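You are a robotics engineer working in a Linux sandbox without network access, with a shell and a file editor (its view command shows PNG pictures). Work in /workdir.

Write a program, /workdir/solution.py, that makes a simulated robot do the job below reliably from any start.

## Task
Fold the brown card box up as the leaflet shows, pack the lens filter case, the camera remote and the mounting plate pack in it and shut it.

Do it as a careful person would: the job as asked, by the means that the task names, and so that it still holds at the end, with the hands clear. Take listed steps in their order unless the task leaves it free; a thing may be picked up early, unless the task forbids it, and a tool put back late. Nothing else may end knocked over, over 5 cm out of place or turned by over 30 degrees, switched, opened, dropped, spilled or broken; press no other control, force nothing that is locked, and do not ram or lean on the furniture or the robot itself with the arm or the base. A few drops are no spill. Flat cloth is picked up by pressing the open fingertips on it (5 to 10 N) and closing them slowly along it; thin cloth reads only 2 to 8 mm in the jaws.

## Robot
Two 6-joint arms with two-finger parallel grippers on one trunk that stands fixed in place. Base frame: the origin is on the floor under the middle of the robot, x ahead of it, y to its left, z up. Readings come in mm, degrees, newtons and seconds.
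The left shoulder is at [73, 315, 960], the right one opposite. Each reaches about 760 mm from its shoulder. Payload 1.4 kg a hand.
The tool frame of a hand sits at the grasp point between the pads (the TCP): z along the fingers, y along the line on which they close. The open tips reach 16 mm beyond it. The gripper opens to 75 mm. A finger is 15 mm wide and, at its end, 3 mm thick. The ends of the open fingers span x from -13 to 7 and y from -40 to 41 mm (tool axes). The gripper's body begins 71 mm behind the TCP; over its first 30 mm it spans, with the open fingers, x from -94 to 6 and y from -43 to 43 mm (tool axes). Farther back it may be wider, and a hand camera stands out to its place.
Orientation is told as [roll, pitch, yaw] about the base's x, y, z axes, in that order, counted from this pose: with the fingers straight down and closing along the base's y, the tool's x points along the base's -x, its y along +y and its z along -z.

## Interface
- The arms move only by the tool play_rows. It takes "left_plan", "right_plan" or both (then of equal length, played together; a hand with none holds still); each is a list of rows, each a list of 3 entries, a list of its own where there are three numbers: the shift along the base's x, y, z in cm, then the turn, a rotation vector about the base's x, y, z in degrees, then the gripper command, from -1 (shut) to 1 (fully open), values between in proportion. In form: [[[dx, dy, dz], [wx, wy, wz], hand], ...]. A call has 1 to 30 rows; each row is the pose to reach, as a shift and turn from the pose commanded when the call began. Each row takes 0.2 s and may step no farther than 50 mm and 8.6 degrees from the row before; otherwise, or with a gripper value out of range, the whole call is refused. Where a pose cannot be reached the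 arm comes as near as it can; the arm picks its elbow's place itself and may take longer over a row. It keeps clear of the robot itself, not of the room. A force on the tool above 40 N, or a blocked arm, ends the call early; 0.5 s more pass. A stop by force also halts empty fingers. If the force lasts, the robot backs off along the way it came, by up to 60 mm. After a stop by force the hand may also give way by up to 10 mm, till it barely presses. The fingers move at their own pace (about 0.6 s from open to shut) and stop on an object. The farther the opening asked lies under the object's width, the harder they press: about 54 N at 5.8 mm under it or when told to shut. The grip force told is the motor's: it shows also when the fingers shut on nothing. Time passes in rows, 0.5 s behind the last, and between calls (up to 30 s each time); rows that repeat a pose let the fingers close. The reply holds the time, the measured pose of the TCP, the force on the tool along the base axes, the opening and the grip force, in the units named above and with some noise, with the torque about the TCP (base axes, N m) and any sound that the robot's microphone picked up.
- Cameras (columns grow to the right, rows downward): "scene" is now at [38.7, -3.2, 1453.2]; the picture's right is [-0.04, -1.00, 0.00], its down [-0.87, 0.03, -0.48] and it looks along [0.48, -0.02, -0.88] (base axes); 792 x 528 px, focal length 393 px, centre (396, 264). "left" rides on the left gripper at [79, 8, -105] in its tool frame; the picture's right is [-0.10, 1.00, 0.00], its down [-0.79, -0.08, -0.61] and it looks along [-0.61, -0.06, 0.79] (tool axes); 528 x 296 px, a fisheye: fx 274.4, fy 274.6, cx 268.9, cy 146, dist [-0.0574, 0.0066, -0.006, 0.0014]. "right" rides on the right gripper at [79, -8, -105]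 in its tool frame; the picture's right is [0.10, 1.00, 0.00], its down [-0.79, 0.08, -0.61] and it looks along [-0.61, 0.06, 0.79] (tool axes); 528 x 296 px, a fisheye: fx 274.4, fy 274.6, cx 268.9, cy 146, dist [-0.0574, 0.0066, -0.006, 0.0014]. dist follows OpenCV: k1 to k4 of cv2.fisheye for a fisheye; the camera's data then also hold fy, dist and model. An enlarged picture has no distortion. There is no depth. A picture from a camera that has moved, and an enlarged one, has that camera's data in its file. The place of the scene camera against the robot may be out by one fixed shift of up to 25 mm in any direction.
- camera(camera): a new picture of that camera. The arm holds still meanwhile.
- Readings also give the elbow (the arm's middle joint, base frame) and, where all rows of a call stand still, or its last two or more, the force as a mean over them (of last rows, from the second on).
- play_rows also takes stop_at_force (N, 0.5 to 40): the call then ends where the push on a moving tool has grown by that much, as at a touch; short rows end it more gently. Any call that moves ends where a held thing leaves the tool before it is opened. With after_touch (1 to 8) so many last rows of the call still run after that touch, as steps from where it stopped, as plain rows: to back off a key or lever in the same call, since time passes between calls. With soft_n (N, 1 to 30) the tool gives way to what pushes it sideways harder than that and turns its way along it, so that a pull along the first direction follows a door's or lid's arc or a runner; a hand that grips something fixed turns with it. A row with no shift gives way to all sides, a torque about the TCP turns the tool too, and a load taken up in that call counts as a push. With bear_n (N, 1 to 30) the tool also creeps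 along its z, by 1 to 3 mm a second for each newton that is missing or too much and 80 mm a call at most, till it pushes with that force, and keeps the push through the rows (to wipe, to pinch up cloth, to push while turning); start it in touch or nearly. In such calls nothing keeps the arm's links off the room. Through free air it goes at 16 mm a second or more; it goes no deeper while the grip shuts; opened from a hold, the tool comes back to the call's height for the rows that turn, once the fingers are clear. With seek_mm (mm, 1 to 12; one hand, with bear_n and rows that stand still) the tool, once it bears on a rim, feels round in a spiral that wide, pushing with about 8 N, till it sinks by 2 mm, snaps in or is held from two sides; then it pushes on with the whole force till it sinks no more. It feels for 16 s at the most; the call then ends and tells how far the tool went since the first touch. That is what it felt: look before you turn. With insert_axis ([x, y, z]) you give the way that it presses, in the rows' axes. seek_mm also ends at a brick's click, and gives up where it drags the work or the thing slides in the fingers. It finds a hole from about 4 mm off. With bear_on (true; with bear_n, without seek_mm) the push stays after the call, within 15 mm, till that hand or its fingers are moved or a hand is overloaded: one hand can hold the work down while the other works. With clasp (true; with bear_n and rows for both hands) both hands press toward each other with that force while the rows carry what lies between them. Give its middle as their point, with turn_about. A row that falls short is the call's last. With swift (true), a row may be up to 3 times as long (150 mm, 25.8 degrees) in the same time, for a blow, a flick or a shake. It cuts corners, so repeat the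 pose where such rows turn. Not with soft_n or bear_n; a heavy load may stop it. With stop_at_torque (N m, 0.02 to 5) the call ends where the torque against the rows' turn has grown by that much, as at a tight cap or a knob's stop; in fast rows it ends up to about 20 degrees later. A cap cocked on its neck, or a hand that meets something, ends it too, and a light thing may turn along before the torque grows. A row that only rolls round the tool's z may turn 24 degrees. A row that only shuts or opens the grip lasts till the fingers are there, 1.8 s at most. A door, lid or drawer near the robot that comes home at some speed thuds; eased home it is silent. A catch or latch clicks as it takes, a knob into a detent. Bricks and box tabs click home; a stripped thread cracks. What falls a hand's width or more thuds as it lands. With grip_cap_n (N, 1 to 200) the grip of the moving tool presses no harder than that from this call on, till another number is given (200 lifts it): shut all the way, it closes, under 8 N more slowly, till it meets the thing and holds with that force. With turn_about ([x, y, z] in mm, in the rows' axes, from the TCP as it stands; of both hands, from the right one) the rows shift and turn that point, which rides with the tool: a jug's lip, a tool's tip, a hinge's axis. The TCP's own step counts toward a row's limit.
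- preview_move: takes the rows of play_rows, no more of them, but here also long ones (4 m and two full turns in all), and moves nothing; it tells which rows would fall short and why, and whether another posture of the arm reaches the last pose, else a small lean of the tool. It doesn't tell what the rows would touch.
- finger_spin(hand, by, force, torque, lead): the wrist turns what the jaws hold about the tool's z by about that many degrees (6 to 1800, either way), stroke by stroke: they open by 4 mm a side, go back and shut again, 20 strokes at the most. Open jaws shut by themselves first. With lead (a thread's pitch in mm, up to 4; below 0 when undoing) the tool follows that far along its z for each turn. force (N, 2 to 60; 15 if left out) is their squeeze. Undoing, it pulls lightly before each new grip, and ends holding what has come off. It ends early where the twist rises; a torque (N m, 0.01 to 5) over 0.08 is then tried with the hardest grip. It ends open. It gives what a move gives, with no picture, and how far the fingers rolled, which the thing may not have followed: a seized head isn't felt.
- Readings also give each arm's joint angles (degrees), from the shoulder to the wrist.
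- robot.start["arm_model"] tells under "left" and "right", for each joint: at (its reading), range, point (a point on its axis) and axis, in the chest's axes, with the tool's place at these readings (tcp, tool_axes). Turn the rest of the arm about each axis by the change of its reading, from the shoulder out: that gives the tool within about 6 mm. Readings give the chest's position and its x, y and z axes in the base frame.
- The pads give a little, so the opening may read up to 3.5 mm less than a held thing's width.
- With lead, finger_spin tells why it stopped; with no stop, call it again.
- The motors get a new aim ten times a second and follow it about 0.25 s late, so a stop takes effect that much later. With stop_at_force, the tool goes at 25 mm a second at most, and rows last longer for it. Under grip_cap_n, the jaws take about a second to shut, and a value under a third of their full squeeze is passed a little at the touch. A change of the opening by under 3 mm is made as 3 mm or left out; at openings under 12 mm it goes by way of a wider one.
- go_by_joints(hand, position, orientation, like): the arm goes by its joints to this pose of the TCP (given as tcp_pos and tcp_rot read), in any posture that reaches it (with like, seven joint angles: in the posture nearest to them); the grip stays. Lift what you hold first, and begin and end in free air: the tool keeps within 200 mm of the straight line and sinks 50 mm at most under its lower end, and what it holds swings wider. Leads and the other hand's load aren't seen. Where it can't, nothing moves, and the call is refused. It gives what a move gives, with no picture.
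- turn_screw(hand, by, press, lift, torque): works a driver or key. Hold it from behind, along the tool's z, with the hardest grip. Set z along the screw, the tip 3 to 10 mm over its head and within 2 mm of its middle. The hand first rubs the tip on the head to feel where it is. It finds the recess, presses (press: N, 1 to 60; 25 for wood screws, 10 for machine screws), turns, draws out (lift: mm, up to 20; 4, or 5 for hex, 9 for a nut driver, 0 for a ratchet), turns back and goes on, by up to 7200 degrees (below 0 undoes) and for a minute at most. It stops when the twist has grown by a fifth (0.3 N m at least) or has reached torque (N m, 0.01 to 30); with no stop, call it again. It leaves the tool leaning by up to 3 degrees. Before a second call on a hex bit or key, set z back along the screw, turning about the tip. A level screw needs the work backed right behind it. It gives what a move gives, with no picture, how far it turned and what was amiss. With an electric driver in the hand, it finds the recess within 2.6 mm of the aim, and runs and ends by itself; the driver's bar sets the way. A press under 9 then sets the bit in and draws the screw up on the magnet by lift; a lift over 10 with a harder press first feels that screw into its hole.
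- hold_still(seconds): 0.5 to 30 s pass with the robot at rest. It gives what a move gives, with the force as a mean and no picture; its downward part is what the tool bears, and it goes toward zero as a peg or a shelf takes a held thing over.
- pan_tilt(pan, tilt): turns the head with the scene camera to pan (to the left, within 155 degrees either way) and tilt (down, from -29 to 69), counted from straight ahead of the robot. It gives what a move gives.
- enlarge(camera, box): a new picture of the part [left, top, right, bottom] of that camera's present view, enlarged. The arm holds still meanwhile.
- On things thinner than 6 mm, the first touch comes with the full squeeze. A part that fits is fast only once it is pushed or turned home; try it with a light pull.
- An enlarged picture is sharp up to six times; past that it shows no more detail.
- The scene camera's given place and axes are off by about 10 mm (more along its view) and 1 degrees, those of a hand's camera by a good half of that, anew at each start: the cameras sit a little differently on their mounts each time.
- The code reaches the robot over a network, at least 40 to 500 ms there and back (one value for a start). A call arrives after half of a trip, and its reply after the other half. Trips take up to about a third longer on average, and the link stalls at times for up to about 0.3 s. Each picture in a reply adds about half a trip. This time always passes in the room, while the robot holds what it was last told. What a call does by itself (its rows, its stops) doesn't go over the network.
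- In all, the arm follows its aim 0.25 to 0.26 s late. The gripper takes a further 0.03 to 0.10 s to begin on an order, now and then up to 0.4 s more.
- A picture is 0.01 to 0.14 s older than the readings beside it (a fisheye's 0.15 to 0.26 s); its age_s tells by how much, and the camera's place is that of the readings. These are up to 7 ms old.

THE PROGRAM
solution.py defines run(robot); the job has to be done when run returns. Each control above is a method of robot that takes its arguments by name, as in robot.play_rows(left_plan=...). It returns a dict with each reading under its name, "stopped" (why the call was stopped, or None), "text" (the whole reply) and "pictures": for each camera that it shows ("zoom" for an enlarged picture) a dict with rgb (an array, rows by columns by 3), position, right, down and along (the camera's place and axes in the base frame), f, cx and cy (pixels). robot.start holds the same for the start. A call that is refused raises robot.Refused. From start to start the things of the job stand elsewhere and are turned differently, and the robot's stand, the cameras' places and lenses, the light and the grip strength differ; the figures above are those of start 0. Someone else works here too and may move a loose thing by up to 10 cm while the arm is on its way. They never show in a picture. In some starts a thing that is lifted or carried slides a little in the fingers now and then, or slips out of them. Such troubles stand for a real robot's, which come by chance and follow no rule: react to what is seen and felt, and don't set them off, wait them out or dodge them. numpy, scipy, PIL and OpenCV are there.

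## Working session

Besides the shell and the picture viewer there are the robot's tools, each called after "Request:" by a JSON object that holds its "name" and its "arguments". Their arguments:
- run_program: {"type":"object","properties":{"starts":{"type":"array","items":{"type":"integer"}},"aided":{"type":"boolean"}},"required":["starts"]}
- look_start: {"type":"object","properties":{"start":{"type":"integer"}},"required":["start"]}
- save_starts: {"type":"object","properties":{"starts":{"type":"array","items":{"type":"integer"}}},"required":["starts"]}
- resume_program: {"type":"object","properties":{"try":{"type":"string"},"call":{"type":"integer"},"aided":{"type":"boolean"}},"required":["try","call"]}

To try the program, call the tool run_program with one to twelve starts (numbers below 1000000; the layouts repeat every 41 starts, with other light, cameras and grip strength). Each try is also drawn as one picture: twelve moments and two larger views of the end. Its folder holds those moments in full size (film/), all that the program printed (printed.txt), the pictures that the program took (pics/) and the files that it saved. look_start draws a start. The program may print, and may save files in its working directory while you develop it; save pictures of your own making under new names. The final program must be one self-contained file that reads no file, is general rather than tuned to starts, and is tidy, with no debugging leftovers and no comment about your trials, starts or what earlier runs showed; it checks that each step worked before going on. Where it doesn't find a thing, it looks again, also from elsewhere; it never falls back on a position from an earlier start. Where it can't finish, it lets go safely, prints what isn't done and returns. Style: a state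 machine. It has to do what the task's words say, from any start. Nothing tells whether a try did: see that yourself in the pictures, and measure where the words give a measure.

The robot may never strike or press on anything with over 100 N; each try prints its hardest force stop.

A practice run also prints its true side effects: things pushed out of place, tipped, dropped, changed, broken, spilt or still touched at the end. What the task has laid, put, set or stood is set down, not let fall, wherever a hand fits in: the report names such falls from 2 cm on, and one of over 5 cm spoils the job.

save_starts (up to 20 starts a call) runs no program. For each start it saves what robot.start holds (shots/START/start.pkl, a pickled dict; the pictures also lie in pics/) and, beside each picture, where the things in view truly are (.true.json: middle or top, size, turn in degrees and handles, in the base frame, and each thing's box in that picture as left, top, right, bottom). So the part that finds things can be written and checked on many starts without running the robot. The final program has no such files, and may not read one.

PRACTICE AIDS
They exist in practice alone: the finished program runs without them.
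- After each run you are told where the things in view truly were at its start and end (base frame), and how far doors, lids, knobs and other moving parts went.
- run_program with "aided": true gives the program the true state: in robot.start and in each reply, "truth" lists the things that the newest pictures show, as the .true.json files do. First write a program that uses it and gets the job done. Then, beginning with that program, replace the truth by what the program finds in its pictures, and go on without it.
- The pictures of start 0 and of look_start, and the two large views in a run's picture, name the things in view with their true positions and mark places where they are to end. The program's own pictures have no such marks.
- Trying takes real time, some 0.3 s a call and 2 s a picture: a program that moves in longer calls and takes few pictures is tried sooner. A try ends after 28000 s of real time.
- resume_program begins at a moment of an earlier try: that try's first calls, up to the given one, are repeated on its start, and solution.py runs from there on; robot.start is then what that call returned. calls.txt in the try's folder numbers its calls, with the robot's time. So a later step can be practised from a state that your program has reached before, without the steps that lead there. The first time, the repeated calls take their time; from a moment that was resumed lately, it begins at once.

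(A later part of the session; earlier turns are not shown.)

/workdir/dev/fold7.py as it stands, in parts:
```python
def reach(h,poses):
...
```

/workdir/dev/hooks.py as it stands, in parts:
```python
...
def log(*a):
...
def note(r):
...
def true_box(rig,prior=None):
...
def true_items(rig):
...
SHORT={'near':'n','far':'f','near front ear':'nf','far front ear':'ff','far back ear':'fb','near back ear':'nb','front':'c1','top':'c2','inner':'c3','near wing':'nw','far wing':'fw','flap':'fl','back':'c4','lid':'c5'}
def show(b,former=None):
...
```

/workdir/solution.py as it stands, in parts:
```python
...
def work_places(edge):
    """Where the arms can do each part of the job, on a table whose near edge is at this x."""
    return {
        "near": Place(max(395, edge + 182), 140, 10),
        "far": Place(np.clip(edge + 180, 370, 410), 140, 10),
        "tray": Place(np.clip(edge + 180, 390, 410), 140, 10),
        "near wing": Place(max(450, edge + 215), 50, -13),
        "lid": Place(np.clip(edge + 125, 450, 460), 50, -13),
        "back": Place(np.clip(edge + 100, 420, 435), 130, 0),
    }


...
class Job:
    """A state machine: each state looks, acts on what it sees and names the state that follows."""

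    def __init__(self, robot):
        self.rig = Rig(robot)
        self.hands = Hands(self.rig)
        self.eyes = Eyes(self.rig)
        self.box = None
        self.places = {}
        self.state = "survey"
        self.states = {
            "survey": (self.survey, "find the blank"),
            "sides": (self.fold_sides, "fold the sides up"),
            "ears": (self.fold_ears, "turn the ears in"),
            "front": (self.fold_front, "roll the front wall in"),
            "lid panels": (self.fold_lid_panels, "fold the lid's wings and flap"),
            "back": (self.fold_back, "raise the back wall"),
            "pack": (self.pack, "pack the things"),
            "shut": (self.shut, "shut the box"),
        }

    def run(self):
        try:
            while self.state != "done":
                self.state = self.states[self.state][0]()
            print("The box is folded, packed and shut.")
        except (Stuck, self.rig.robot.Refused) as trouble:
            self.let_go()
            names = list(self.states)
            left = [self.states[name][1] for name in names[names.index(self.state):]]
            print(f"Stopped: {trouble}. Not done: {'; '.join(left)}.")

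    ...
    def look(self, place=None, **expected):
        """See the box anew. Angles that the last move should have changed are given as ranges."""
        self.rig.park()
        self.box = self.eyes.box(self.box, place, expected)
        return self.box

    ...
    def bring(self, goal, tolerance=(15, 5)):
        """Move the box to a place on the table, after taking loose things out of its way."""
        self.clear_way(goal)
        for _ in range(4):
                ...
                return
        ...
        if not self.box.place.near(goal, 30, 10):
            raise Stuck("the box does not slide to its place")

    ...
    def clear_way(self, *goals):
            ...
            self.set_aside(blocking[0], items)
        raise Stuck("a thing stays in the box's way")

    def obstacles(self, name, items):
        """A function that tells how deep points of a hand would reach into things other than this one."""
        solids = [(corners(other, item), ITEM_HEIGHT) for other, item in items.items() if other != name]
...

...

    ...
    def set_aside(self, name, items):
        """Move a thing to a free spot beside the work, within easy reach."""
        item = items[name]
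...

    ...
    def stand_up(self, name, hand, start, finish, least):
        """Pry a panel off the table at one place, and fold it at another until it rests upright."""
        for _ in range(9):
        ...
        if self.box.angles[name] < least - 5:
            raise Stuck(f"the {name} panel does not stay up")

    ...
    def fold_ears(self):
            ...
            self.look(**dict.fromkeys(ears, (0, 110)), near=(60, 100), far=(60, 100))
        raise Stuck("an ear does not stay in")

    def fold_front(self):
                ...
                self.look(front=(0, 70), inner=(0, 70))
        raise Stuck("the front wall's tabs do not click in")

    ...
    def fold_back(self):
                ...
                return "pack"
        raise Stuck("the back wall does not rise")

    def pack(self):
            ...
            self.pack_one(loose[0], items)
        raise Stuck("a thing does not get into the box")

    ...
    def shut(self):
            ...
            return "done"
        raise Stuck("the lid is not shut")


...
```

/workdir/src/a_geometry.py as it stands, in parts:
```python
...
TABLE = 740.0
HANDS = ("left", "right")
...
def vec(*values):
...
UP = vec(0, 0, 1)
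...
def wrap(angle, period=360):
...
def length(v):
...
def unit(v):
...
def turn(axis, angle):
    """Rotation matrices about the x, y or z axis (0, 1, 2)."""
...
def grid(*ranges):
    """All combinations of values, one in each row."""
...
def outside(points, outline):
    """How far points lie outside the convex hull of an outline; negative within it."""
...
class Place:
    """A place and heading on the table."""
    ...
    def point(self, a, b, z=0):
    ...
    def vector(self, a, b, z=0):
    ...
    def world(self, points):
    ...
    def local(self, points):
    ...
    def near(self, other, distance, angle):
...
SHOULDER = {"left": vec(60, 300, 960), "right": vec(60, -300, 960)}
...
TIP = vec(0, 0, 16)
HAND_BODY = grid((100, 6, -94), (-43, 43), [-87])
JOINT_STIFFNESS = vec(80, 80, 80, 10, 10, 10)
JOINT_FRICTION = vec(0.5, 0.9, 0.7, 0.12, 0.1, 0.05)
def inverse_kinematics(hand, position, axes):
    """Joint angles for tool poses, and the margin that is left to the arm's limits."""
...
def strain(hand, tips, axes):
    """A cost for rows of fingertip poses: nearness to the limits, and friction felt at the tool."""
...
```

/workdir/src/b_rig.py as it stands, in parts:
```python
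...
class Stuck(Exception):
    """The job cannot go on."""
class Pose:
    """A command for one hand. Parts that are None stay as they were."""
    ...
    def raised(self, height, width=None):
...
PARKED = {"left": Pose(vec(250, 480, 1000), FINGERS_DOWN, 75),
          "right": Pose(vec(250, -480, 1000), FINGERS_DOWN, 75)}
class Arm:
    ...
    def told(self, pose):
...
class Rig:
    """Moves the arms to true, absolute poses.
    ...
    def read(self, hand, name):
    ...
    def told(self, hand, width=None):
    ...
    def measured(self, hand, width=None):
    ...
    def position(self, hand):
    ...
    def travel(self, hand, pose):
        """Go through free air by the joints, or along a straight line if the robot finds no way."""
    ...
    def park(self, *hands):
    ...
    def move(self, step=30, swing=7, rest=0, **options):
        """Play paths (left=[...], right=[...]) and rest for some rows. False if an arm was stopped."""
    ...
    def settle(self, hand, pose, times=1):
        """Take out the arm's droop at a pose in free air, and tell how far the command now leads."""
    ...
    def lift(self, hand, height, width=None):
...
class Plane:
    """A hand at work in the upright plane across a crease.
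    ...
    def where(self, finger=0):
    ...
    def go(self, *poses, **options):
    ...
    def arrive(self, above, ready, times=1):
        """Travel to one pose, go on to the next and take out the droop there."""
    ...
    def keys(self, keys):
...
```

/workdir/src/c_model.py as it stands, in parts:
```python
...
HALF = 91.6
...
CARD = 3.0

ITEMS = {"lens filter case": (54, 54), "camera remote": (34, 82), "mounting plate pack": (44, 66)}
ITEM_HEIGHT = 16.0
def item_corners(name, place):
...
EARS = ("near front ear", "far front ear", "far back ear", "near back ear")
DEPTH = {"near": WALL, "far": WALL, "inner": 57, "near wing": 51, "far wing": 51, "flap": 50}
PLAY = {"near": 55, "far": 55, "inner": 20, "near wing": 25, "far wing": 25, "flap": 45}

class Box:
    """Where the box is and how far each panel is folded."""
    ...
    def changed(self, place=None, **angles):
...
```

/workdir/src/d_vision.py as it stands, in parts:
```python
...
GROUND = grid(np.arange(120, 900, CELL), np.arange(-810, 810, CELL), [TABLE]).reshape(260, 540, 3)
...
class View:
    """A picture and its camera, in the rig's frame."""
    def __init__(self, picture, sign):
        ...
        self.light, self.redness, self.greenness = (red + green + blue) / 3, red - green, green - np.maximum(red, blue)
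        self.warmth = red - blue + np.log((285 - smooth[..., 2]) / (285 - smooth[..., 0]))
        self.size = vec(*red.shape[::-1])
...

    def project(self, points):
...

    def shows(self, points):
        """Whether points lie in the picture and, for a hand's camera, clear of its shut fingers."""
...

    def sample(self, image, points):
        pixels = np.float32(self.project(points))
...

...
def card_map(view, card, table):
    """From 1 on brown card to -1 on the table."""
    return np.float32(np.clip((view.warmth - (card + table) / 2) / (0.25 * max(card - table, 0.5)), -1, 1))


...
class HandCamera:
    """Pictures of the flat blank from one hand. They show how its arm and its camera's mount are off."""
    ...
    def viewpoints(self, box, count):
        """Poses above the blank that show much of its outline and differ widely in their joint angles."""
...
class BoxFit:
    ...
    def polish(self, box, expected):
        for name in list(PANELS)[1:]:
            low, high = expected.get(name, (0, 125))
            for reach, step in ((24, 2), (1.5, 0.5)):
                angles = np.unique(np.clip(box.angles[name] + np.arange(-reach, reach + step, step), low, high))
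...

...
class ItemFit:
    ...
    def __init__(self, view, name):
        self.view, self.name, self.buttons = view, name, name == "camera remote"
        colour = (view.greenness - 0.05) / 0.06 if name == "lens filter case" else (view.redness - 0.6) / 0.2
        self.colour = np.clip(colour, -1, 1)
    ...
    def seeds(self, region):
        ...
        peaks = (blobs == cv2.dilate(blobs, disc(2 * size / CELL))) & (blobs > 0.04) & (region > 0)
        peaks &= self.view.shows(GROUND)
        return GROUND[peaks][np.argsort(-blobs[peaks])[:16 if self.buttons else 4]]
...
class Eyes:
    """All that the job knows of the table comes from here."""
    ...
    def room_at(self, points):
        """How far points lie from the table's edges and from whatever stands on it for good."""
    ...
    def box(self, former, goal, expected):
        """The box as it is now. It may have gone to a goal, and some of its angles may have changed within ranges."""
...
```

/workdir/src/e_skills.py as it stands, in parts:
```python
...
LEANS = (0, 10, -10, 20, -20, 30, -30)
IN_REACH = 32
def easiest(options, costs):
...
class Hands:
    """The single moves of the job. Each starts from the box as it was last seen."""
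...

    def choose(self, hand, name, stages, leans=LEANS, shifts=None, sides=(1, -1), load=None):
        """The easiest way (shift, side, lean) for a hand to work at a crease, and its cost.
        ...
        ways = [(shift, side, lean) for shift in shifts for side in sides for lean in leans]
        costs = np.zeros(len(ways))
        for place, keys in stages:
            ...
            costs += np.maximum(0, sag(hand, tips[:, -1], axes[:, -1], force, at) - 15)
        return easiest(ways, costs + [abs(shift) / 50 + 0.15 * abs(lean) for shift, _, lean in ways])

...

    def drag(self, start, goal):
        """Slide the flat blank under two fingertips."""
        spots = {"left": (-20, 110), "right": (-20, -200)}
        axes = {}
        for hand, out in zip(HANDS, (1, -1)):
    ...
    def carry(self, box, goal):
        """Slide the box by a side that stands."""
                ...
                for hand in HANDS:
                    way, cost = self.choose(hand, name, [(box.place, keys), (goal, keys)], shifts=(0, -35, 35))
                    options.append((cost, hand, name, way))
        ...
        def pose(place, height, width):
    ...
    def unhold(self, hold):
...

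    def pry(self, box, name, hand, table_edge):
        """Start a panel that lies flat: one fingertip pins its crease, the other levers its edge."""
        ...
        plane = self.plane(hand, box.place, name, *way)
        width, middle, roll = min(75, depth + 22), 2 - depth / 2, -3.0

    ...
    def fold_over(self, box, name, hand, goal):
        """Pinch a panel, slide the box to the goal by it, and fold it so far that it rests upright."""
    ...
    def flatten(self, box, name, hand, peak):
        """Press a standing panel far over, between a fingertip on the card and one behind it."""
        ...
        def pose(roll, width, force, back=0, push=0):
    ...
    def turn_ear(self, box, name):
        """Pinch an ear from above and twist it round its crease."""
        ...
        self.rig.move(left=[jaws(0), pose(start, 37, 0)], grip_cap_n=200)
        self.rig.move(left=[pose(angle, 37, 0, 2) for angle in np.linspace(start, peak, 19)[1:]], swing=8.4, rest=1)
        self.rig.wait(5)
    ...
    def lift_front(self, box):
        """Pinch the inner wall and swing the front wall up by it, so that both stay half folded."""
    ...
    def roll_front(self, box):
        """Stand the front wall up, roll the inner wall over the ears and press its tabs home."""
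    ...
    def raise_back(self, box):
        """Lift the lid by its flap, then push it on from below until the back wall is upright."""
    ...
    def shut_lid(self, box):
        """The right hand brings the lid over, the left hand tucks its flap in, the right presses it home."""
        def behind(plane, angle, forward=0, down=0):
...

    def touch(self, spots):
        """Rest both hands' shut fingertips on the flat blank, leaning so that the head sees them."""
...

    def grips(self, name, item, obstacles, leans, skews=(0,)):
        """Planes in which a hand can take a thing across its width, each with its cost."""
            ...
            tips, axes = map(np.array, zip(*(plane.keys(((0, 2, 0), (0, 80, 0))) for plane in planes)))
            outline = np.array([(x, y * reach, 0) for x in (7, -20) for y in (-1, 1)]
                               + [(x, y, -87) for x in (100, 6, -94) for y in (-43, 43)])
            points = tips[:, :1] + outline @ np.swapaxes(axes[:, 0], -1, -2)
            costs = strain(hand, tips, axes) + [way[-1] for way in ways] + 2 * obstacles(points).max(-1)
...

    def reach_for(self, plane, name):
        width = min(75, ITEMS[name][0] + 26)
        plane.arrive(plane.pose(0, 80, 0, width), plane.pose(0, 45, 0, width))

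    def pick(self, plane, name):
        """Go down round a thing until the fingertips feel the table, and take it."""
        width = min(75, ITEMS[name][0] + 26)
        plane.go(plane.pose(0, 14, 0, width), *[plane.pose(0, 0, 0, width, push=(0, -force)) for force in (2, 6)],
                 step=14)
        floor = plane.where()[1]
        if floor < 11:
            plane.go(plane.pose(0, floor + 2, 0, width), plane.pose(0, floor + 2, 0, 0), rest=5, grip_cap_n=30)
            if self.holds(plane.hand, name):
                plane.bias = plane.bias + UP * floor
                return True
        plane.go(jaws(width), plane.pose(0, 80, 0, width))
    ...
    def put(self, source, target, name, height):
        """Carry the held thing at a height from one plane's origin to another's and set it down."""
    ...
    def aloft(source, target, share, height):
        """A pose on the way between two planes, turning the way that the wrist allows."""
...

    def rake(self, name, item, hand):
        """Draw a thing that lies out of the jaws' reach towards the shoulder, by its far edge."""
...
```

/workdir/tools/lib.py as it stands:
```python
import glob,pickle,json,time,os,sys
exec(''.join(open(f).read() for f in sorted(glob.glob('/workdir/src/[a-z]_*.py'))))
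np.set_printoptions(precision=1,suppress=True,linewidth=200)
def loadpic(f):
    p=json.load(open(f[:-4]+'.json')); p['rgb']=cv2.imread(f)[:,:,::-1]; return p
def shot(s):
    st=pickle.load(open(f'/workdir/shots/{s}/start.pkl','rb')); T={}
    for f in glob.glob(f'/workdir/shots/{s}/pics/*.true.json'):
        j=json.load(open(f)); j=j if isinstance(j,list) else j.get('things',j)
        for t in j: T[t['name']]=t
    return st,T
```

View /workdir/view/a.png

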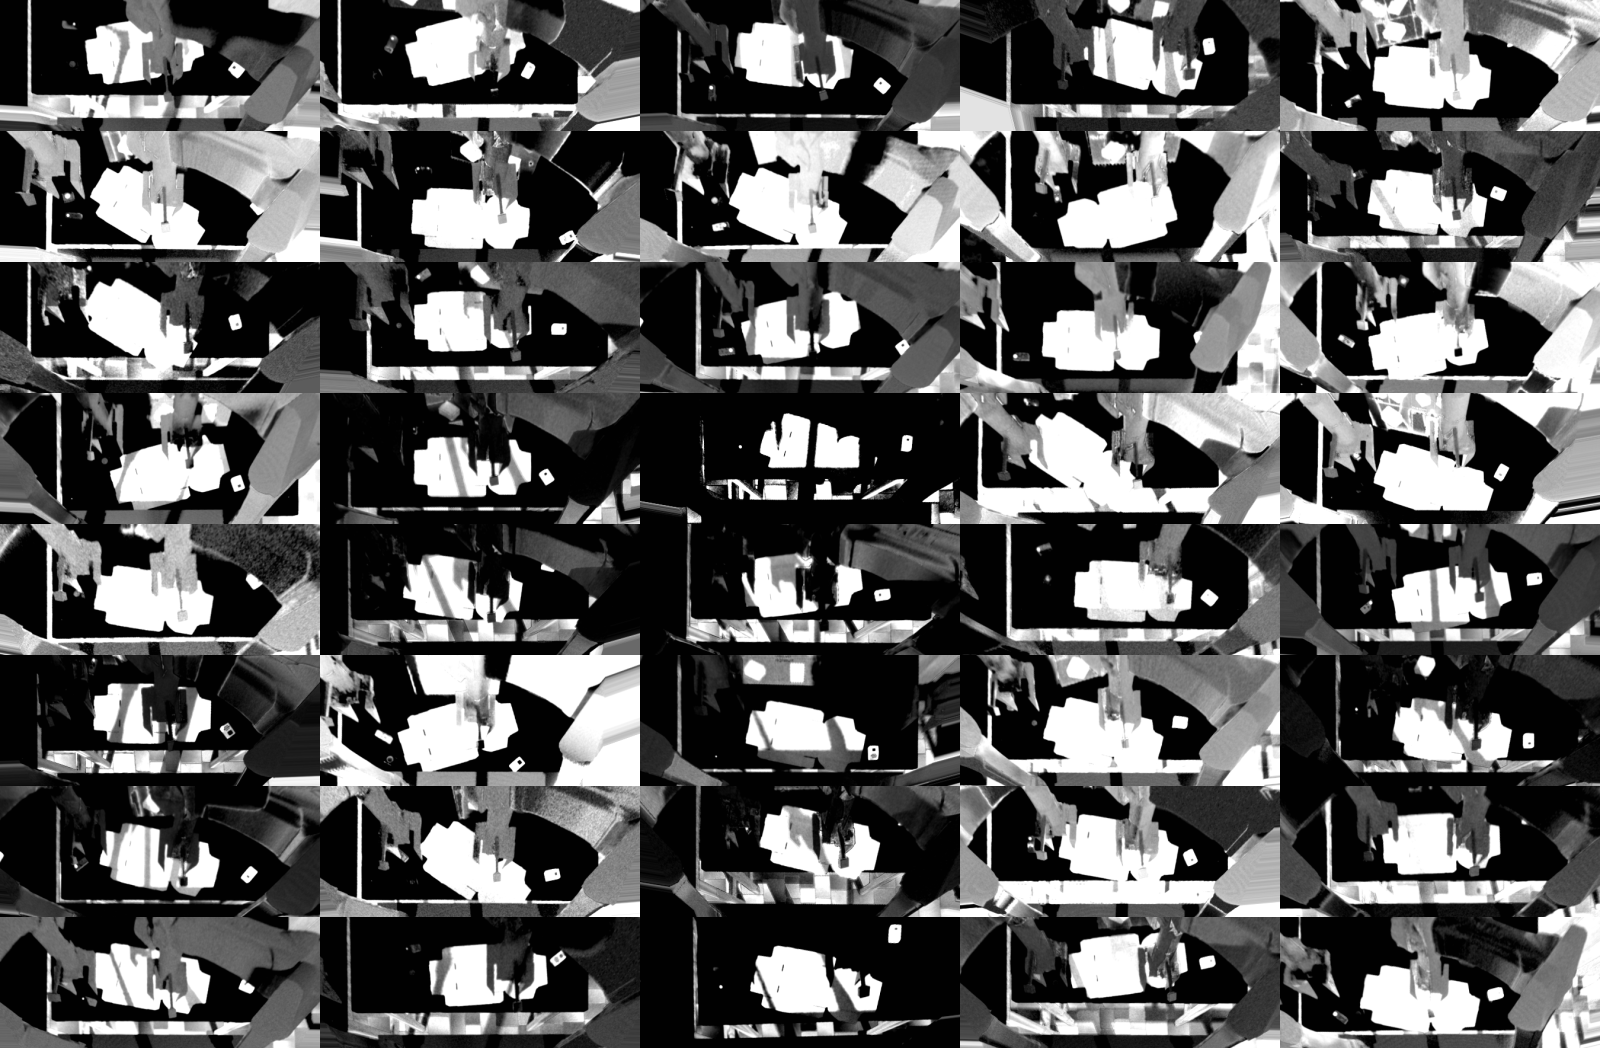

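```bash
cd /workdir && python3 - <<'E'
s=open('src/d_vision.py').read()
s=s.replace("np.log((285 - smooth[..., 2]) / (285 - smooth[..., 0]))","np.log((285 - smooth[..., 2]) / (285 - smooth[..., 0])) / 2")
s=s.replace("    return np.float32(np.clip((view.warmth - (card + table) / 2) / (0.25 * max(card - table, 0.5)), -1, 1))","    span = np.clip(card - table, 0.5, 0.85)\n    return np.float32(np.clip(4 * (view.warmth - table) / span - 2, -1, 1))")
s=s.replace("(view.redness - 0.6) / 0.2","(view.redness - 0.5) / 0.2")
open('src/d_vision.py','w').write(s)
E
python3 /tmp/t4.py 074_start5 074_start6 > /tmp/o2 &
cat > /tmp/t7.py <<'E'
exec(open('/workdir/tools/lib.py').read())
H=Hands(None); none=lambda p:np.zeros(p.shape[:-1])
for s in range(40):
    st,T=shot(s); o=[]
    for n in ITEMS:
        t=T[n]; P=Place(*t['centre'][:2],t['yaw']); a=H.grips(n,P,none,(0,10,20))[0]; b=H.grips(n,P,none,(0,10,-10,20,-20,30,38,44),(0,12,-12,24,-24))[0]
        if a[1]>24: o.append('%s(%d,%d,%d) %.0f/%.0f l%d'%(n[0],P.x,P.y,wrap(P.yaw,180),a[1],b[1],b[0].lean))
    if o: print(s,*o)
IN={"c":(-50,0),"r":(26,30),"p":(22,-28)}
for h in HANDS:
  for x in(400,420,447):
    for y in(130,80,50,20,-10):
        P=Place(x,y,0); print(h[0],x,y,[[int(min(99,strain(h,*Plane(None,h,P.point(*IN[k],3),P.vector(0,1),sd,ln).keys(((0,0,0),(0,85,0)))))) for sd,ln in((1,0),(1,20),(-1,0))] for k in IN]) if h=='right' or y in(130,20) else 0
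E
python3 /tmp/t7.py; wait; cat /tmp/o2
```

```text
0 c(647,448,-4) 414/31 l44
3 c(696,305,-19) 567/110 l44
6 c(575,281,-9) 26/19 l-20
10 c(727,372,21) 768/343 l44
11 c(704,283,36) 540/35 l44
14 l(676,185,-30) 365/19 l44 m(622,-454,-9) 344/38 l44
15 c(612,343,-17) 133/22 l44
16 c(606,312,58) 24/15 l38
18 c(732,446,-5) 845/401 l44
22 l(618,372,60) 70/17 l44 c(661,276,-17) 408/35 l44
23 c(646,381,22) 359/30 l44
25 c(716,332,71) 525/28 l44
30 l(622,358,83) 38/15 l38
32 m(611,-524,71) 186/17 l44
34 c(643,366,40) 256/22 l44 m(618,-443,84) 91/16 l44
36 c(614,335,13) 189/25 l44
37 m(634,-414,86) 138/16 l44
l 400 130 [[8, 8, 99], [9, 8, 99], [10, 8, 99]]
l 400 20 [[10, 9, 99], [13, 9, 99], [26, 10, 99]]
l 420 130 [[9, 8, 99], [10, 8, 99], [12, 9, 99]]
l 420 20 [[11, 9, 99], [18, 9, 99], [74, 11, 99]]
l 447 130 [[9, 8, 99], [12, 8, 99], [17, 9, 99]]
l 447 20 [[12, 9, 99], [55, 10, 99], [99, 12, 99]]
r 400 130 [[99, 15, 46], [99, 99, 99], [99, 27, 99]]
r 400 80 [[23, 11, 58], [99, 42, 99], [99, 12, 99]]
r 400 50 [[14, 10, 68], [99, 16, 99], [36, 11, 99]]
r 400 20 [[11, 9, 81], [99, 12, 99], [19, 10, 99]]
r 400 -10 [[10, 9, 95], [46, 11, 99], [14, 9, 99]]
r 420 130 [[99, 20, 61], [99, 99, 99], [99, 62, 99]]
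r 420 80 [[42, 11, 69], [99, 99, 99], [99, 14, 99]]
r 420 50 [[18, 10, 80], [99, 25, 99], [99, 12, 99]]
r 420 20 [[13, 9, 92], [99, 14, 99], [34, 10, 99]]
r 420 -10 [[11, 9, 99], [99, 12, 99], [19, 10, 99]]
r 447 130 [[99, 38, 84], [99, 99, 99], [99, 99, 99]]
r 447 80 [[99, 13, 85], [99, 99, 99], [99, 21, 99]]
r 447 50 [[34, 11, 95], [99, 84, 99], [99, 14, 99]]
r 447 20 [[18, 10, 99], [99, 22, 99], [99, 12, 99]]
r 447 -10 [[13, 9, 99], [99, 14, 99], [62, 10, 99]]
074_start5 edge 207.0
  0 q0.71 ;  1 q0.88 ;  2 q0.88 ;  3 q0.88 ;  4 q0.89 n 8/8;  5 q0.88 n 18/18;  6 q0.87 n 78/80;  7 q0.88 ;  8 q0.84 f 14/9;  9 q0.79 f 24/19;  10 q0.80 f 78/80;  11 q0.86 n 80/80 f 80/80;  12 q0.85 c3 6/7;  13 q0.85 c3 11/13;  14 q0.85 c1 44/43 c3 45/46;  15 q0.85 c2 83/79;  16 q0.84 ;  17 q0.84 nw 14/13;  18 q0.81 nw 76/79;  19 q0.78 nw 92/94;  20 q0.80 ;  21 q0.77 fw 15/15;  22 q0.78 fw 82/81;  23 q0.79 fw 91/90;  24 q0.77 fl 12/15;  25 q0.77 fl 80/80;  26 q0.74 ;  27 q0.76 ff 83/90 c4 32/34 c5 14/10;  28 q0.74 ff 82/90?;  29 q0.74 ;  30 q0.74 ff 82/90?;  31 q0.74 ;  32 q0.74 ff 82/90?;
 0.38111923680160986
074_start6 edge 180.0
  0 q0.77 ;  1 q0.85 ;  2 q0.86 ;  3 q0.84 ;  4 q0.82 f 8/7;  5 q0.78 f 24/18;  6 q0.77 f 78/80;  7 q0.79 ;  8 q0.72 n 3/12 nf 5/0;  9 q0.69 n 16/20;  10 q0.76 n 78/79;  11 q0.80 f 78/81;  12 q0.82 n 79/79 f 80/82;  13 q0.80 c3 12/11;  14 q0.79 c3 21/18;  15 q0.78 c1 44/45 c3 48/46;  16 q0.86 c3 97/93;  17 q0.80 ;  18 q0.83 nw 7/9;  19 q0.83 nw 18/19;  20 q0.84 nw 20/21;  21 q0.87 nw 82/80;  22 q0.87 nw 93/93;  23 q0.85 fw 19/15;  24 q0.85 fw 76/79;  25 q0.86 fw 89/91;  26 q0.85 fl 8/12;  27 q0.81 ;  28 q0.83 fl 18/22;  29 q0.87 fl 80/81;  30 q0.85 ;  31 q0.72 POS [0.5 2.5] 0.3 c4 29/35 c5 18/11;  32 q0.75 ;
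 0.5117412769433224
```

```bash
cd /workdir && python3 - <<'E'
s=open('src/d_vision.py').read()
a=s.index('    def shows(self'); b=s.index('    def sample(self')
s=s[:a]+'''    def shows(self, points, shut_fingers=True):
        """Whether points lie in the picture and, for a hand's camera, clear of the fingers."""
        pixels = self.project(points)
        inside = ((pixels > 1) & (pixels < self.size - 2)).all(axis=-1)
        if self.fisheye is not None and shut_fingers:
            across, down = np.moveaxis((pixels - self.centre) / self.focal, -1, 0)
            inside &= (np.hypot(across, down) < 0.98) & (abs(across) > np.minimum(down + 0.29, 0.65))
        return inside

'''+s[b:]
s=s.replace("peaks &= self.view.shows(GROUND)","peaks &= self.view.shows(GROUND, shut_fingers=False)")
s=s.replace('''            low, high = expected.get(name, (0, 125))
''','''            low, high = expected.get(name, (0, max(self.former.angles[name] + 5, 96)))
''')
open('src/d_vision.py','w').write(s)

s=open('src/c_model.py').read()
s=s.replace('''PLAY = {"near": 55, "far": 55, "inner": 20, "near wing": 25, "far wing": 25, "flap": 45}''',
'''PLAY = {"near": (-55, 55), "far": (-55, 55), "inner": (-20, 20),
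        "near wing": (-25, 25), "far wing": (-25, 25), "flap": (25, 45)}''')
open('src/c_model.py','w').write(s)

s=open('src/e_skills.py').read()
a=s.index('    def choose('); b=s.index('        costs = np.zeros(len(ways))')
s=s[:a]+'''    def choose(self, hand, name, stages, leans=LEANS, play=None, load=None, edge=0):
        """The easiest way (shift, side, lean) for a hand to work at a crease, and its cost.

        Stages pair places of the box with fingertip poses (u, z, roll) that are needed there.
        A load (u, force) is pressed down in the last of these. The panel's rim, where the hand
        meets it, should lie beyond the x of an edge.
        """
        ways = [(shift * side, side, lean) for shift in np.linspace(*(play or PLAY[name]), 5)
                for side in (1, -1) for lean in leans]
'''+s[b:]
s=s.replace('''        return easiest(ways, costs + [abs(shift) / 50''','''        costs += [3 * max(0, edge - plane.point(-DEPTH[name], 0)[0]) for plane in planes]
        return easiest(ways, costs + [abs(shift) / 50''')
s=s.replace("shifts=(0, -35, 35))","play=(-35, 35))")
a=s.index('    def pry('); b=s.index('        width, middle, roll = min(75, depth + 22)')
s=s[:a]+'''    def pry(self, box, name, hand, table_edge, offset):
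        """Start a panel that lies flat: one fingertip pins its crease, the other levers its edge."""
        depth, press = DEPTH[name], 20
        keys = ((-30, 0, -4), (-26, 10, 18), (-23, 18, 38))
        way, _ = self.choose(hand, name, [(box.place, keys)], load=(15, press), edge=table_edge + 20)
        plane = self.plane(hand, box.place, name, *way)
'''+s[b:]
s=s.replace("min(75, depth + 22), 2 - depth / 2, -3.0","min(75, depth + 22), 2 - depth / 2 + offset, -3.0")
s=s.replace('''    def drag(self, start, goal):
        """Slide the flat blank under two fingertips."""
        spots = {"left": (-20, 110), "right": (-20, -200)}
''','''    def drag(self, start, goal, table_edge):
        """Slide the flat blank under two fingertips."""
        spots = {}
        for hand, b in zip(HANDS, (110, -200)):
            short = max(table_edge + 35, 290) - min(place.point(0, b)[0] for place in (start, goal))
            spots[hand] = (np.clip(short, -20, 70), b)
''')
s=s.replace("swing=8.4","swing=8.2")
a=s.index('    def touch(self'); b=s.index('    def grips(')
s=s[:a]+s[b:]
s=s.replace('''            outline = np.array([(x, y * reach, 0) for x in (7, -20) for y in (-1, 1)]
                               + [(x, y, -87) for x in (100, 6, -94) for y in (-43, 43)])
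''','''            outline = np.vstack([grid((7, -20), (-reach, reach), [0]), HAND_BODY[2:], CAMERA_BODY])
''')
a=s.index('    def reach_for('); b=s.index('        floor = plane.where()[1]\n        if floor < 11')
s=s[:a]+'''    def reach_for(self, plane, name):
        """Hover where the hand's camera sees the thing ahead of the open fingers."""
        back = plane.along * plane.side * 20
        above, ready = (plane.pose(0, z, 0, min(75, ITEMS[name][0] + 26)) for z in (90, 60))
        self.rig.travel(plane.hand, above)
        plane.go(Pose(ready.position + back, ready.axes, ready.width), rest=2, grip_cap_n=200)

    def pick(self, plane, name):
        """Go down round a thing until the fingertips feel the table, and take it."""
        width = min(75, ITEMS[name][0] + 26)
        plane.go(plane.pose(0, 34, 0, width), rest=1)
        plane.bias = self.rig.settle(plane.hand, plane.pose(0, 34, 0, width))
        plane.go(plane.pose(0, 14, 0, width), *[plane.pose(0, 0, 0, width, push=(0, -force)) for force in (2, 6)],
                 step=14)
'''+s[b:]
a=s.index('    def rake(')
s=s[:a]+'''    def rake(self, name, item, shift):
        """Press on a thing that the jaws cannot take, and slide it."""
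        way, distance = unit(shift), length(shift)
        start = max(-12, distance / -5)
        options = [(Plane(self.rig, hand, item.origin - way * start, way, side), roll)
                   for hand in HANDS for side in (1, -1) for roll in (20, 35, 42, 50, 58)]
        (plane, roll), _ = easiest(options, [
            strain(plane.hand, *plane.keys(((0, 16, roll), (0, 70, roll), (distance, 16, roll)))) + 0.2 * roll
            for plane, roll in options])
        plane.arrive(plane.pose(0, 80, roll, 0), plane.pose(0, 40, roll, 0))
        plane.go(plane.pose(0, ITEM_HEIGHT, roll, 0, push=(0, -4)), step=8)
        plane.go(plane.pose(distance, ITEM_HEIGHT, roll, 0, push=(1.5, -4)), step=12, rest=1)
        self.rig.lift(plane.hand, 70)
'''
open('src/e_skills.py','w').write(s)
g=open('src/a_geometry.py').read()
g=g.replace('HAND_BODY = grid((100, 6, -94), (-43, 43), [-87])\n','HAND_BODY = np.vstack([grid((6, -94), (-43, 43), [-87]), grid([100], (-25, 25), [-115])])\n'); open('src/a_geometry.py','w').write(g)
s=open('src/e_skills.py').read().replace("HAND_BODY[2:], CAMERA_BODY]","HAND_BODY]"); open('src/e_skills.py','w').write(s)
E
cat > src/f_job.py <<'E'


# ---------------------------------------------------------------------------------------------
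# The job
# ---------------------------------------------------------------------------------------------

STARTED = 13
PRY_OFFSETS = (0, 0, 0, -4, 4, -8, 8)
IN_BOX = {"lens filter case": (40, -16), "camera remote": (-28, 30), "mounting plate pack": (-38, -24)}
ROOM_IN_BOX = vec(-82, -84), vec(82, 76)


def work_places(edge):
    """Where the arms can do each part of the job, on a table whose near edge is at this x."""
    return {
        "near": Place(max(395, edge + 182), 140, 10),
        "far": Place(np.clip(edge + 180, 370, 410), 140, 10),
        "tray": Place(np.clip(edge + 180, 390, 410), 140, 10),
        "near wing": Place(max(450, edge + 215), 50, -13),
        "lid": Place(np.clip(edge + 125, 450, 460), 50, -13),
        "back": Place(np.clip(edge + 100, 420, 435), 130, 0),
        "right hand": Place(np.clip(edge + 80, 400, 425), 10, 0),
    }


class Job:
    """A state machine: each state looks, acts on what it sees and names the state that follows."""

    def __init__(self, robot):
        self.rig = Rig(robot)
        self.hands = Hands(self.rig)
        self.eyes = Eyes(self.rig)
        self.box = None
        self.places = {}
        self.unconfirmed = {}
        self.state = "survey"
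        self.states = {
            "survey": (self.survey, "find the blank"),
            "sides": (self.fold_sides, "fold the sides up"),
            "ears": (self.fold_ears, "turn the ears in"),
            "front": (self.fold_front, "roll the front wall in"),
            "lid panels": (self.fold_lid_panels, "fold the lid's wings and flap"),
            "back": (self.fold_back, "raise the back wall"),
            "pack": (self.pack, "pack the things"),
            "shut": (self.shut, "shut the box"),
        }

    def run(self):
        try:
            while self.state != "done":
                self.state = self.states[self.state][0]()
            print("The box is folded, packed and shut.")
        except (Stuck, self.rig.robot.Refused) as trouble:
            self.let_go()
            names = list(self.states)
            left = [self.states[name][1] for name in names[names.index(self.state):]]
            print(f"Stopped: {trouble}. Not done: {'; '.join(left)}.")

    def let_go(self):
        try:
            for hand in HANDS:
                if length(self.rig.position(hand) - PARKED[hand].position) > 30:
                    self.rig.move(**{hand: [self.rig.measured(hand, min(75, self.rig.width(hand) + 15))]}, rest=2)
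                    self.rig.lift(hand, 80)
            self.rig.park()
        except self.rig.robot.Refused:
            pass

    def look(self, place=None, **expected):
        """See the box anew. Angles that the last move should have changed are given as ranges."""
        self.rig.park()
        self.box = self.eyes.box(self.box, place, expected)
        return self.box

    def survey(self):
        self.rig.park()
        self.box = self.eyes.survey()
        self.places = work_places(self.eyes.table_edge)
        return "sides"

    def bring(self, goal, tolerance=(15, 5)):
        """Move the box to a place on the table, after taking loose things out of its way."""
        self.clear_way(goal)
        for _ in range(4):
            if self.box.place.near(goal, *tolerance):
                return
            if max(self.box.angles["near"], self.box.angles["far"]) > 60:
                self.hands.carry(self.box, goal)
            else:
                self.hands.drag(self.box.place, goal, self.eyes.table_edge)
            self.look(goal)
        if not self.box.place.near(goal, 30, 10):
            raise Stuck("the box does not slide to its place")

    def swept(self, *places):
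        return np.concatenate([self.box.changed(place).corners() for place in (self.box.place,) + places])

    def within_walls(self, item):
        return abs(self.box.place.local(item.origin)[:2]).max() < HALF

    def clear_way(self, goal):
        for _ in range(8):
            items = self.eyes.items()
            blocking = [name for name, item in items.items() if not self.within_walls(item)
                        and outside(item_corners(name, item), self.swept(goal)).min() < 22]
            if not blocking:
                return
            self.set_aside(blocking[0], items)
        raise Stuck("a thing stays in the box's way")

    def obstacles(self, name, items):
        """A function that tells how deep points of a hand would reach into things other than this one."""
        solids = [item_corners(other, item) for other, item in items.items() if other != name] + list(self.box.solids())

        def depth(points):
            far_out = (points[..., 2] > TABLE + 30) & (points[..., 0] > self.eyes.table_edge + 250)
            result = np.where(far_out & (self.eyes.room_at(points) < 10), 5.0, 0.0)
            for solid in solids:
                low = points[..., 2] < solid[:, 2].max() + 5
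                if low.any():
                    result[low] = np.maximum(result[low], 6 - outside(points[low], solid))
            return np.minimum(result, 12)
        return depth

    def take(self, plane, name, item):
        """Pick a thing up if the hand's camera finds it in place, or if the head has twice seen it there."""
        self.hands.reach_for(plane, name)
        seen = self.eyes.item(name, item, plane.hand)
        if seen and length(seen.origin - item.origin) < 15 and abs(wrap(seen.yaw - item.yaw, 90)) < 12:
            plane.origin = seen.origin
        elif length(self.unconfirmed.get(name, 0) - item.origin) > 5:
            self.unconfirmed[name] = item.origin
            self.rig.lift(plane.hand, 40)
            return False
        return self.hands.pick(plane, name)

    def set_aside(self, name, items):
        """Move a thing to a free spot beside the work, within easy reach."""
        item = self.eyes.item(name, items[name]) or items[name]
        leans = (0, 10, -10, 20, -20, 30, 38, 44)
        plane, cost = self.hands.grips(name, item, self.obstacles(name, items), leans, (0, 12, -12, 24, -24))[0]
        if cost > IN_REACH + 6:
            self.hands.rake(name, item, self.free_way(name, items, plane.hand))
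        elif self.take(plane, name, item):
            self.hands.put(plane, self.free_spot(name, items, plane), name, 30)
        self.look()

    def crowding(self, name, items, spots, places):
        """By how much spots for a thing lack room from the box at some places, from other things and from edges."""
        short = np.maximum(0, 85 - outside(spots, self.swept(*places))) + np.maximum(0, 65 - self.eyes.room_at(spots))
        for other, item in items.items():
            if other != name:
                short += np.maximum(0, 105 - length(spots - item.origin))
        return short

    def free_way(self, name, items, hand):
        """A shift that brings a thing nearer to a shoulder and keeps it clear of the rest."""
        start = items[name].origin
        turns = np.arange(-50, 51, 10)
        shifts = 110 * turn(2, turns) @ unit((SHOULDER[hand] - start) * (1, 1, 0))
        crowding = sum(self.crowding(name, items, start + share * shifts, ()) for share in (0.5, 1))
        return easiest(shifts, crowding + 0.5 * abs(turns))[0]

    def free_spot(self, name, items, plane):
        """The plane in which to set a held thing down, square to the arm and out of the box's way."""
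        spots = grid(np.arange(270, 600, 15), np.arange(-600, 601, 15), [TABLE])
        spots = spots[abs(length((spots - SHOULDER[plane.hand])[:, :2]) - 370) < 130]
        first = {"sides": 0, "ears": 2, "front": 2, "lid panels": 3}.get(self.state, 5)
        crowding = self.crowding(name, items, spots, list(self.places.values())[first:6])
        targets = [Plane(self.rig, plane.hand, spot, np.cross(UP, unit((spot - SHOULDER[plane.hand]) * (1, 1, 0))), side, plane.lean)
                   for spot in spots for side in (1, -1)]
        tips, axes = map(np.array, zip(*(target.keys(((0, 2, 0), (0, 85, 0))) for target in targets)))
        too_near = np.maximum(0, 225 - (tips[:, :1] + HAND_BODY @ np.swapaxes(axes[:, 0], 1, 2))[..., 0].min(axis=1))
        costs = np.repeat(crowding + 0.02 * length(spots - plane.origin), 2) + strain(plane.hand, tips, axes) + too_near
        return easiest(targets, costs)[0]

    def stand_up(self, name, hand, start, finish, least):
        """Pry a panel off the table at one place, and fold it at another until it rests upright."""
        offsets, missed = iter(PRY_OFFSETS * 2), False
        for _ in range(10):
            angle = self.box.angles[name]
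            if angle >= least:
                return
            if angle < STARTED + 12 * missed:
                self.bring(start)
                self.hands.pry(self.box, name, hand, self.eyes.table_edge, next(offsets))
                self.look(**{name: (0, 45)})
                missed = False
            else:
                self.clear_way(finish)
                missed = not self.hands.fold_over(self.box, name, hand, finish)
                self.look(None if missed else finish, **{name: (0, 100)})
        if self.box.angles[name] < least - 5:
            raise Stuck(f"the {name} panel does not stay up")

    def fold_sides(self):
        places = self.places
        if self.box.place.x < 400:
            self.stand_up("far", "left", places["far"], places["far"], 74)
        self.stand_up("near", "left", places["near"], places["tray"], 74)
        self.stand_up("far", "left", places["far"], places["tray"], 74)
        return "ears"

    def fold_ears(self):
        for _ in range(4):
            ears = [name for name in EARS if self.box.angles[name] < 72]
            if not ears:
                return "front"
            self.bring(self.places["tray"])
            hold = self.hands.hold("right", self.box.place, 0, -305, 10, lean=(0, -25))
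            for name in ears:
                self.hands.turn_ear(self.box, name)
            self.hands.unhold(hold)
            self.look(**dict.fromkeys(ears, (0, 110)), near=(60, 100), far=(60, 100))
        raise Stuck("an ear does not stay in")

    def fold_front(self):
        offsets, missed, silent = iter(PRY_OFFSETS * 2), False, 0
        for _ in range(12):
            self.bring(self.places["tray"], (20, 6))
            angles = self.box.angles
            if angles["front"] > 28:
                clicked = self.hands.roll_front(self.box)
                if clicked:
                    self.box = self.box.changed(front=90, top=83, inner=97, near=90, far=90)
                    self.look()
                else:
                    self.look(front=(20, 92), top=(0, 90), inner=(0, 100), near=(60, 92), far=(60, 92))
                silent += not clicked
                if self.box.angles["front"] > 82 and (clicked or silent > 2):
                    return "lid panels"
            elif angles["inner"] + angles["top"] < STARTED + 12 * missed:
                self.hands.pry(self.box, "inner", "left", self.eyes.table_edge, next(offsets))
                self.look(inner=(0, 45))
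                missed = False
            else:
                missed = not self.hands.lift_front(self.box)
                self.look(front=(0, 70), inner=(0, 70))
        raise Stuck("the front wall's tabs do not click in")

    def crease_wing(self, name, least):
        """A wing only goes into the box if it rests at a right angle or more."""
        for peak in (158, 163, 168):
            if self.box.angles[name] >= least:
                return
            self.bring(self.places["lid"], (25, 7))
            self.hands.flatten(self.box, name, "right", peak)
            self.look(**{name: (60, 110)})

    def fold_lid_panels(self):
        places = self.places
        for name, start in (("near wing", places["near wing"]), ("far wing", places["lid"])):
            self.stand_up(name, "right", start, places["lid"], 65)
            self.crease_wing(name, 90)
        self.stand_up("flap", "right", places["lid"], places["lid"], 73)
        for name in ("near wing", "far wing"):
            self.crease_wing(name, 88)
        return "back"

    def fold_back(self):
        self.bring(self.places["back"])
        for _ in range(3):
            self.hands.raise_back(self.box)
            self.look(back=(0, 60), lid=(0, 30))
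            if self.box.angles["back"] + self.box.angles["lid"] > 33:
                return "pack"
        raise Stuck("the back wall does not rise")

    def pack(self):
        for _ in range(16):
            items = self.eyes.items()
            loose = [name for name, item in items.items() if not self.within_walls(item)]
            if loose:
                self.pack_one(min(loose, key=lambda name: -items[name].y), items)
            elif not self.box.place.near(self.places["back"], 20, 6):
                self.bring(self.places["back"])
            elif not any(self.clear_of_walls(name, item) for name, item in items.items()):
                return "shut"
        raise Stuck("a thing does not get into the box")

    def clear_of_walls(self, name, item):
        """Slide a packed thing inward if it lies where a wing or the flap has to go, and tell whether it did."""
        corners = self.box.place.local(item_corners(name, self.eyes.item(name, item) or item))[:, :2]
        excess = corners - np.clip(corners, *ROOM_IN_BOX)
        if not excess.any():
            return False
        shift = -excess.sum(axis=0) / 4
        self.hands.rake(name, item, self.box.place.vector(*(shift + 10 * unit(shift))))
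        self.look()
        return True

    def way_in(self, name, items, place):
        """The cost of packing a thing into the box at a place, and the planes in which to take it and set it down."""
        options = []
        for plane, cost in self.hands.grips(name, items[name], self.obstacles(name, items), (10, 20, 25)):
            target = Plane(self.rig, plane.hand, place.point(*IN_BOX[name], CARD), place.vector(0, 1), 1, plane.lean)
            options.append((max(cost, strain(plane.hand, *target.keys(((0, 0, 0), (0, 85, 0))))), plane, target))
        return min(options, key=lambda option: option[0])

    def pack_one(self, name, items):
        item = items[name] = self.eyes.item(name, items[name]) or items[name]
        cost, plane, target = self.way_in(name, items, self.box.place)
        if cost > IN_REACH:
            for place in (self.places["back"], self.places["right hand"]):
                if self.way_in(name, items, place)[0] < IN_REACH - 5 and not self.box.place.near(place, 15, 5):
                    return self.bring(place)
            return self.set_aside(name, items)
        if self.take(plane, name, item):
            beyond_lid = self.box.place.local(item.origin)[1] < -HALF
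            height = self.box.corners()[:, 2].max() - TABLE + 30 if beyond_lid else 85
            self.hands.put(plane, target, name, height)
            target.go(self.hands.aloft(target, target, 0, height + 15).raised(0, self.rig.width(plane.hand)))
        self.look()

    def shut(self):
        self.hands.shut_lid(self.box)
        self.look(back=(20, 92), lid=(0, 96), flap=(40, 104))
        angles = self.box.angles
        if angles["back"] > 78 and angles["back"] + angles["lid"] > 174:
            return "done"
        raise Stuck("the lid is not shut")


def run(robot):
    Job(robot).run()
E
cat > dev/check.py <<'E'


AIDED=lambda:'box' in TRUTH
def keep(tag,**info):
    DATA.append(dict(tag=tag,n=NCALL[0],sign=RIG[0].sign,truth=dict(TRUTH),fresh=set(FRESH),**info)); pickle.dump(DATA,open('data.pkl','wb'))
def pk(b): return (b.place.x,b.place.y,b.place.yaw,dict(b.angles))
def after(cls,name):
    def deco(fn):
        f=getattr(cls,name)
        def g(self,*a,**k):
            r=f(self,*a,**k); fn(self,r,*a,**k); return r
        setattr(cls,name,g)
    return deco
OFF=[None]; LASTQ=[0]; LASTV=[None]
def mine(P):
    T,M=OFF[0]; p=M.world(T.local(P.origin)); return Place(p[0],p[1],P.yaw+M.yaw-T.yaw)
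@after(Eyes,'enlarged')
def _(s,v,*a): LASTV[0]=NCALL[0]
@after(BoxFit,'quality')
def _(s,q,b):
    LASTQ[0]=q
    if q<=.5: log('  lowq %.2f'%q,show(b))
@after(Eyes,'survey')
def _(s,b):
    log('survey',NCALL[0],show(b),'edge',s.table_edge,'sign',s.rig.sign,'colours',np.round(s.colours,2).tolist())
    for h,c in s.cameras.items(): log('  ',h,int(np.any(c.weights,axis=(1,2)).sum()),len(c.views),c.errors)
    if AIDED(): OFF[0]=(true_box(s.rig).place,b.place); log('   true',show(true_box(s.rig)))
    keep('survey',box=pk(b),head=(s.head.position,s.head.axes,s.head.focal,s.head.centre),colours=s.colours,background=s.background.astype(np.float16),edge=s.table_edge,errors={h:c.errors for h,c in s.cameras.items()},told={h:[(p.position,p.axes) for p in c.poses] for h,c in s.cameras.items()})
    cv2.imwrite('room.png',np.uint8(np.clip(s.room*3,0,255))[::-1,::-1])
@after(Eyes,'box')
def _(s,b,former,goal,expected):
    err=''
    if AIDED():
        GOT.clear(); T=true_box(s.rig,b); T.place=mine(T.place); e=T.place.local(b.place.origin)[:2]; ey=wrap(b.place.yaw-T.place.yaw)
        err=' '.join('%s:%.0f'%(k,T.angles[n]) for n,k in SHORT.items() if abs(b.angles[n]-T.angles[n])>(2.4 if 'wing' in n else 3.4) and n not in('top',) and not(n=='inner' and b.angles['front']>80))
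        if length(e)>2.5 or abs(ey)>1: err+=' POS %s %.1f'%(e,ey)
        if TRUTH['box']['tilt']: err+=' tilt %s'%TRUTH['box']['tilt']
    log('   ',NCALL[0],show(b,former),*(['q%.2f'%LASTQ[0]] if LASTQ[0]<.65 else []),*(['| true',err] if err else []))
    keep('box',prior=pk(former),goal=goal and (goal.x,goal.y,goal.yaw),expected=expected,now=pk(b),true=pk(T) if AIDED() else None)
WAS={}
def cmp_item(s,n,P,tag):
    t=''
    if AIDED() and OFF[0] and n in TRUTH:
        T,z,tilt=true_items(s.rig)[n]; T=mine(T); d=length(T.origin-P.origin) if P else 0
        if P and (d>4 or abs(wrap(T.yaw-P.yaw,90))>5) or not P or z>5 or tilt: t='| true (%.0f,%.0f,%.0f) z%d tilt%d'%(T.x,T.y,T.yaw,z,tilt)
    if t or not P or n not in WAS or length(WAS[n].origin-P.origin)>5: log('   ',NCALL[0],tag,n.split()[-1],'(%.0f,%.0f,%.0f)'%(P.x,P.y,P.yaw) if P else None,t)
    if P: WAS[n]=P
@after(Eyes,'items')
def _(s,r):
    for n,P in r.items(): cmp_item(s,n,P,'items')
@after(Eyes,'item')
def _(s,r,n,near,hand=None):
    cmp_item(s,n,r,'hover' if hand else 'zoom')
    if hand: keep('hover',name=n,near=(near.x,near.y,near.yaw),hand=hand,told=(s.rig.told(hand).position,s.rig.told(hand).axes))
_run=run
def run(robot):
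    note(robot.start)
    try: _run(robot)
    except Exception:
        import traceback; log(traceback.format_exc()); raise
    log('end',NCALL[0],'clock',RIG[0].reading['clock'],*([show(true_box(RIG[0]))]+['%s %s z%d t%d'%(n.split()[-1],true_box(RIG[0]).place.local(P.origin)[:2],z,t) for n,(P,z,t) in true_items(RIG[0]).items()] if AIDED() else []))
E
cat > /tmp/t8.py <<'E'
exec(open('/workdir/tools/lib.py').read())
for s in (0,6,8,18,19,38,31):
    st,T=shot(s); b=T['brown card box']; B=Box(Place(*b['centre'][:2],b['yaw']+180) if s!=8 else Place(b['centre'][0],-b['centre'][1],-b['yaw']))
    class R: start=st
    rig=Rig(R)
    for h in HANDS:
        t=time.time(); c=HandCamera(h,View(st['pictures'][h],1),rig.told(h)); P=c.viewpoints(B,18); P2=c.viewpoints(B,500) if 0 else P
        q=np.array([inverse_kinematics(h,p.position,p.axes)[0] for p in P]); print(s,h,len(P),q.min(0).astype(int),q.max(0).astype(int),'%.1f'%(time.time()-t))
for x in(420,435): print([[int(strain(h,*Plane(None,h,Place(x,y,0).point(*IN_BOX[k],3),vec(0,1,0),1,l).keys(((0,0,0),(0,85,0))))) for l in(10,20,25)] for h,y in(('right',130),('right',10),('left',130)) for k in IN_BOX])
E
python3 /tmp/t8.py
```

```text
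0 left 18 [ -53    7   36    2  -34 -107] [ 20  68 133  76  31 106] 0.5
0 right 18 [  -4   14   36    2  -41 -104] [ 65  69 124  73  30 105] 0.5
6 left 18 [ -57  -14   38    2  -40 -102] [  9  63 158  73  37 102] 0.5
6 right 18 [ -12   -6   39    0  -39 -105] [ 67  67 147  77  34 106] 0.4
8 left 18 [ -58    0   47    3  -35 -107] [  9  60 143  77  32 101] 0.4
8 right 18 [ -14   -5   49    3  -39 -102] [ 59  62 150  77  32 104] 0.4
18 left 18 [ -60    3   48   -5  -38 -106] [ 32  61 146  74  31 101] 0.6
18 right 18 [  26   13   41    2  -36 -104] [ 66  66 128  75  29 107] 0.3
19 left 18 [ -59    0   43   15  -37 -103] [ 25  62 140  77  30 105] 0.4
19 right 18 [ -16  -12   36    0  -38 -104] [ 62  66 148  77  33 104] 0.4
38 left 18 [ -62    4   36    6  -32 -107] [  2  67 134  76  32 105] 0.5
38 right 18 [ -22   25   38   -6  -36 -103] [ 53  69 119  76  29 102] 0.4
31 left 18 [ -57    0   40   11  -35 -106] [ 15  68 142  77  39 107] 0.5
31 right 18 [  1   4  38   9 -39 -96] [ 57  62 137  77  33 103] 0.4
[[332, 169, 88], [290, 154, 87], [37, 15, 13], [16, 11, 10], [13, 10, 10], [10, 9, 9], [10, 9, 8], [8, 8, 8], [8, 8, 8]]
[[387, 220, 137], [336, 195, 126], [85, 17, 14], [25, 12, 11], [14, 11, 10], [10, 9, 9], [11, 9, 9], [8, 8, 8], [9, 8, 8]]
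```

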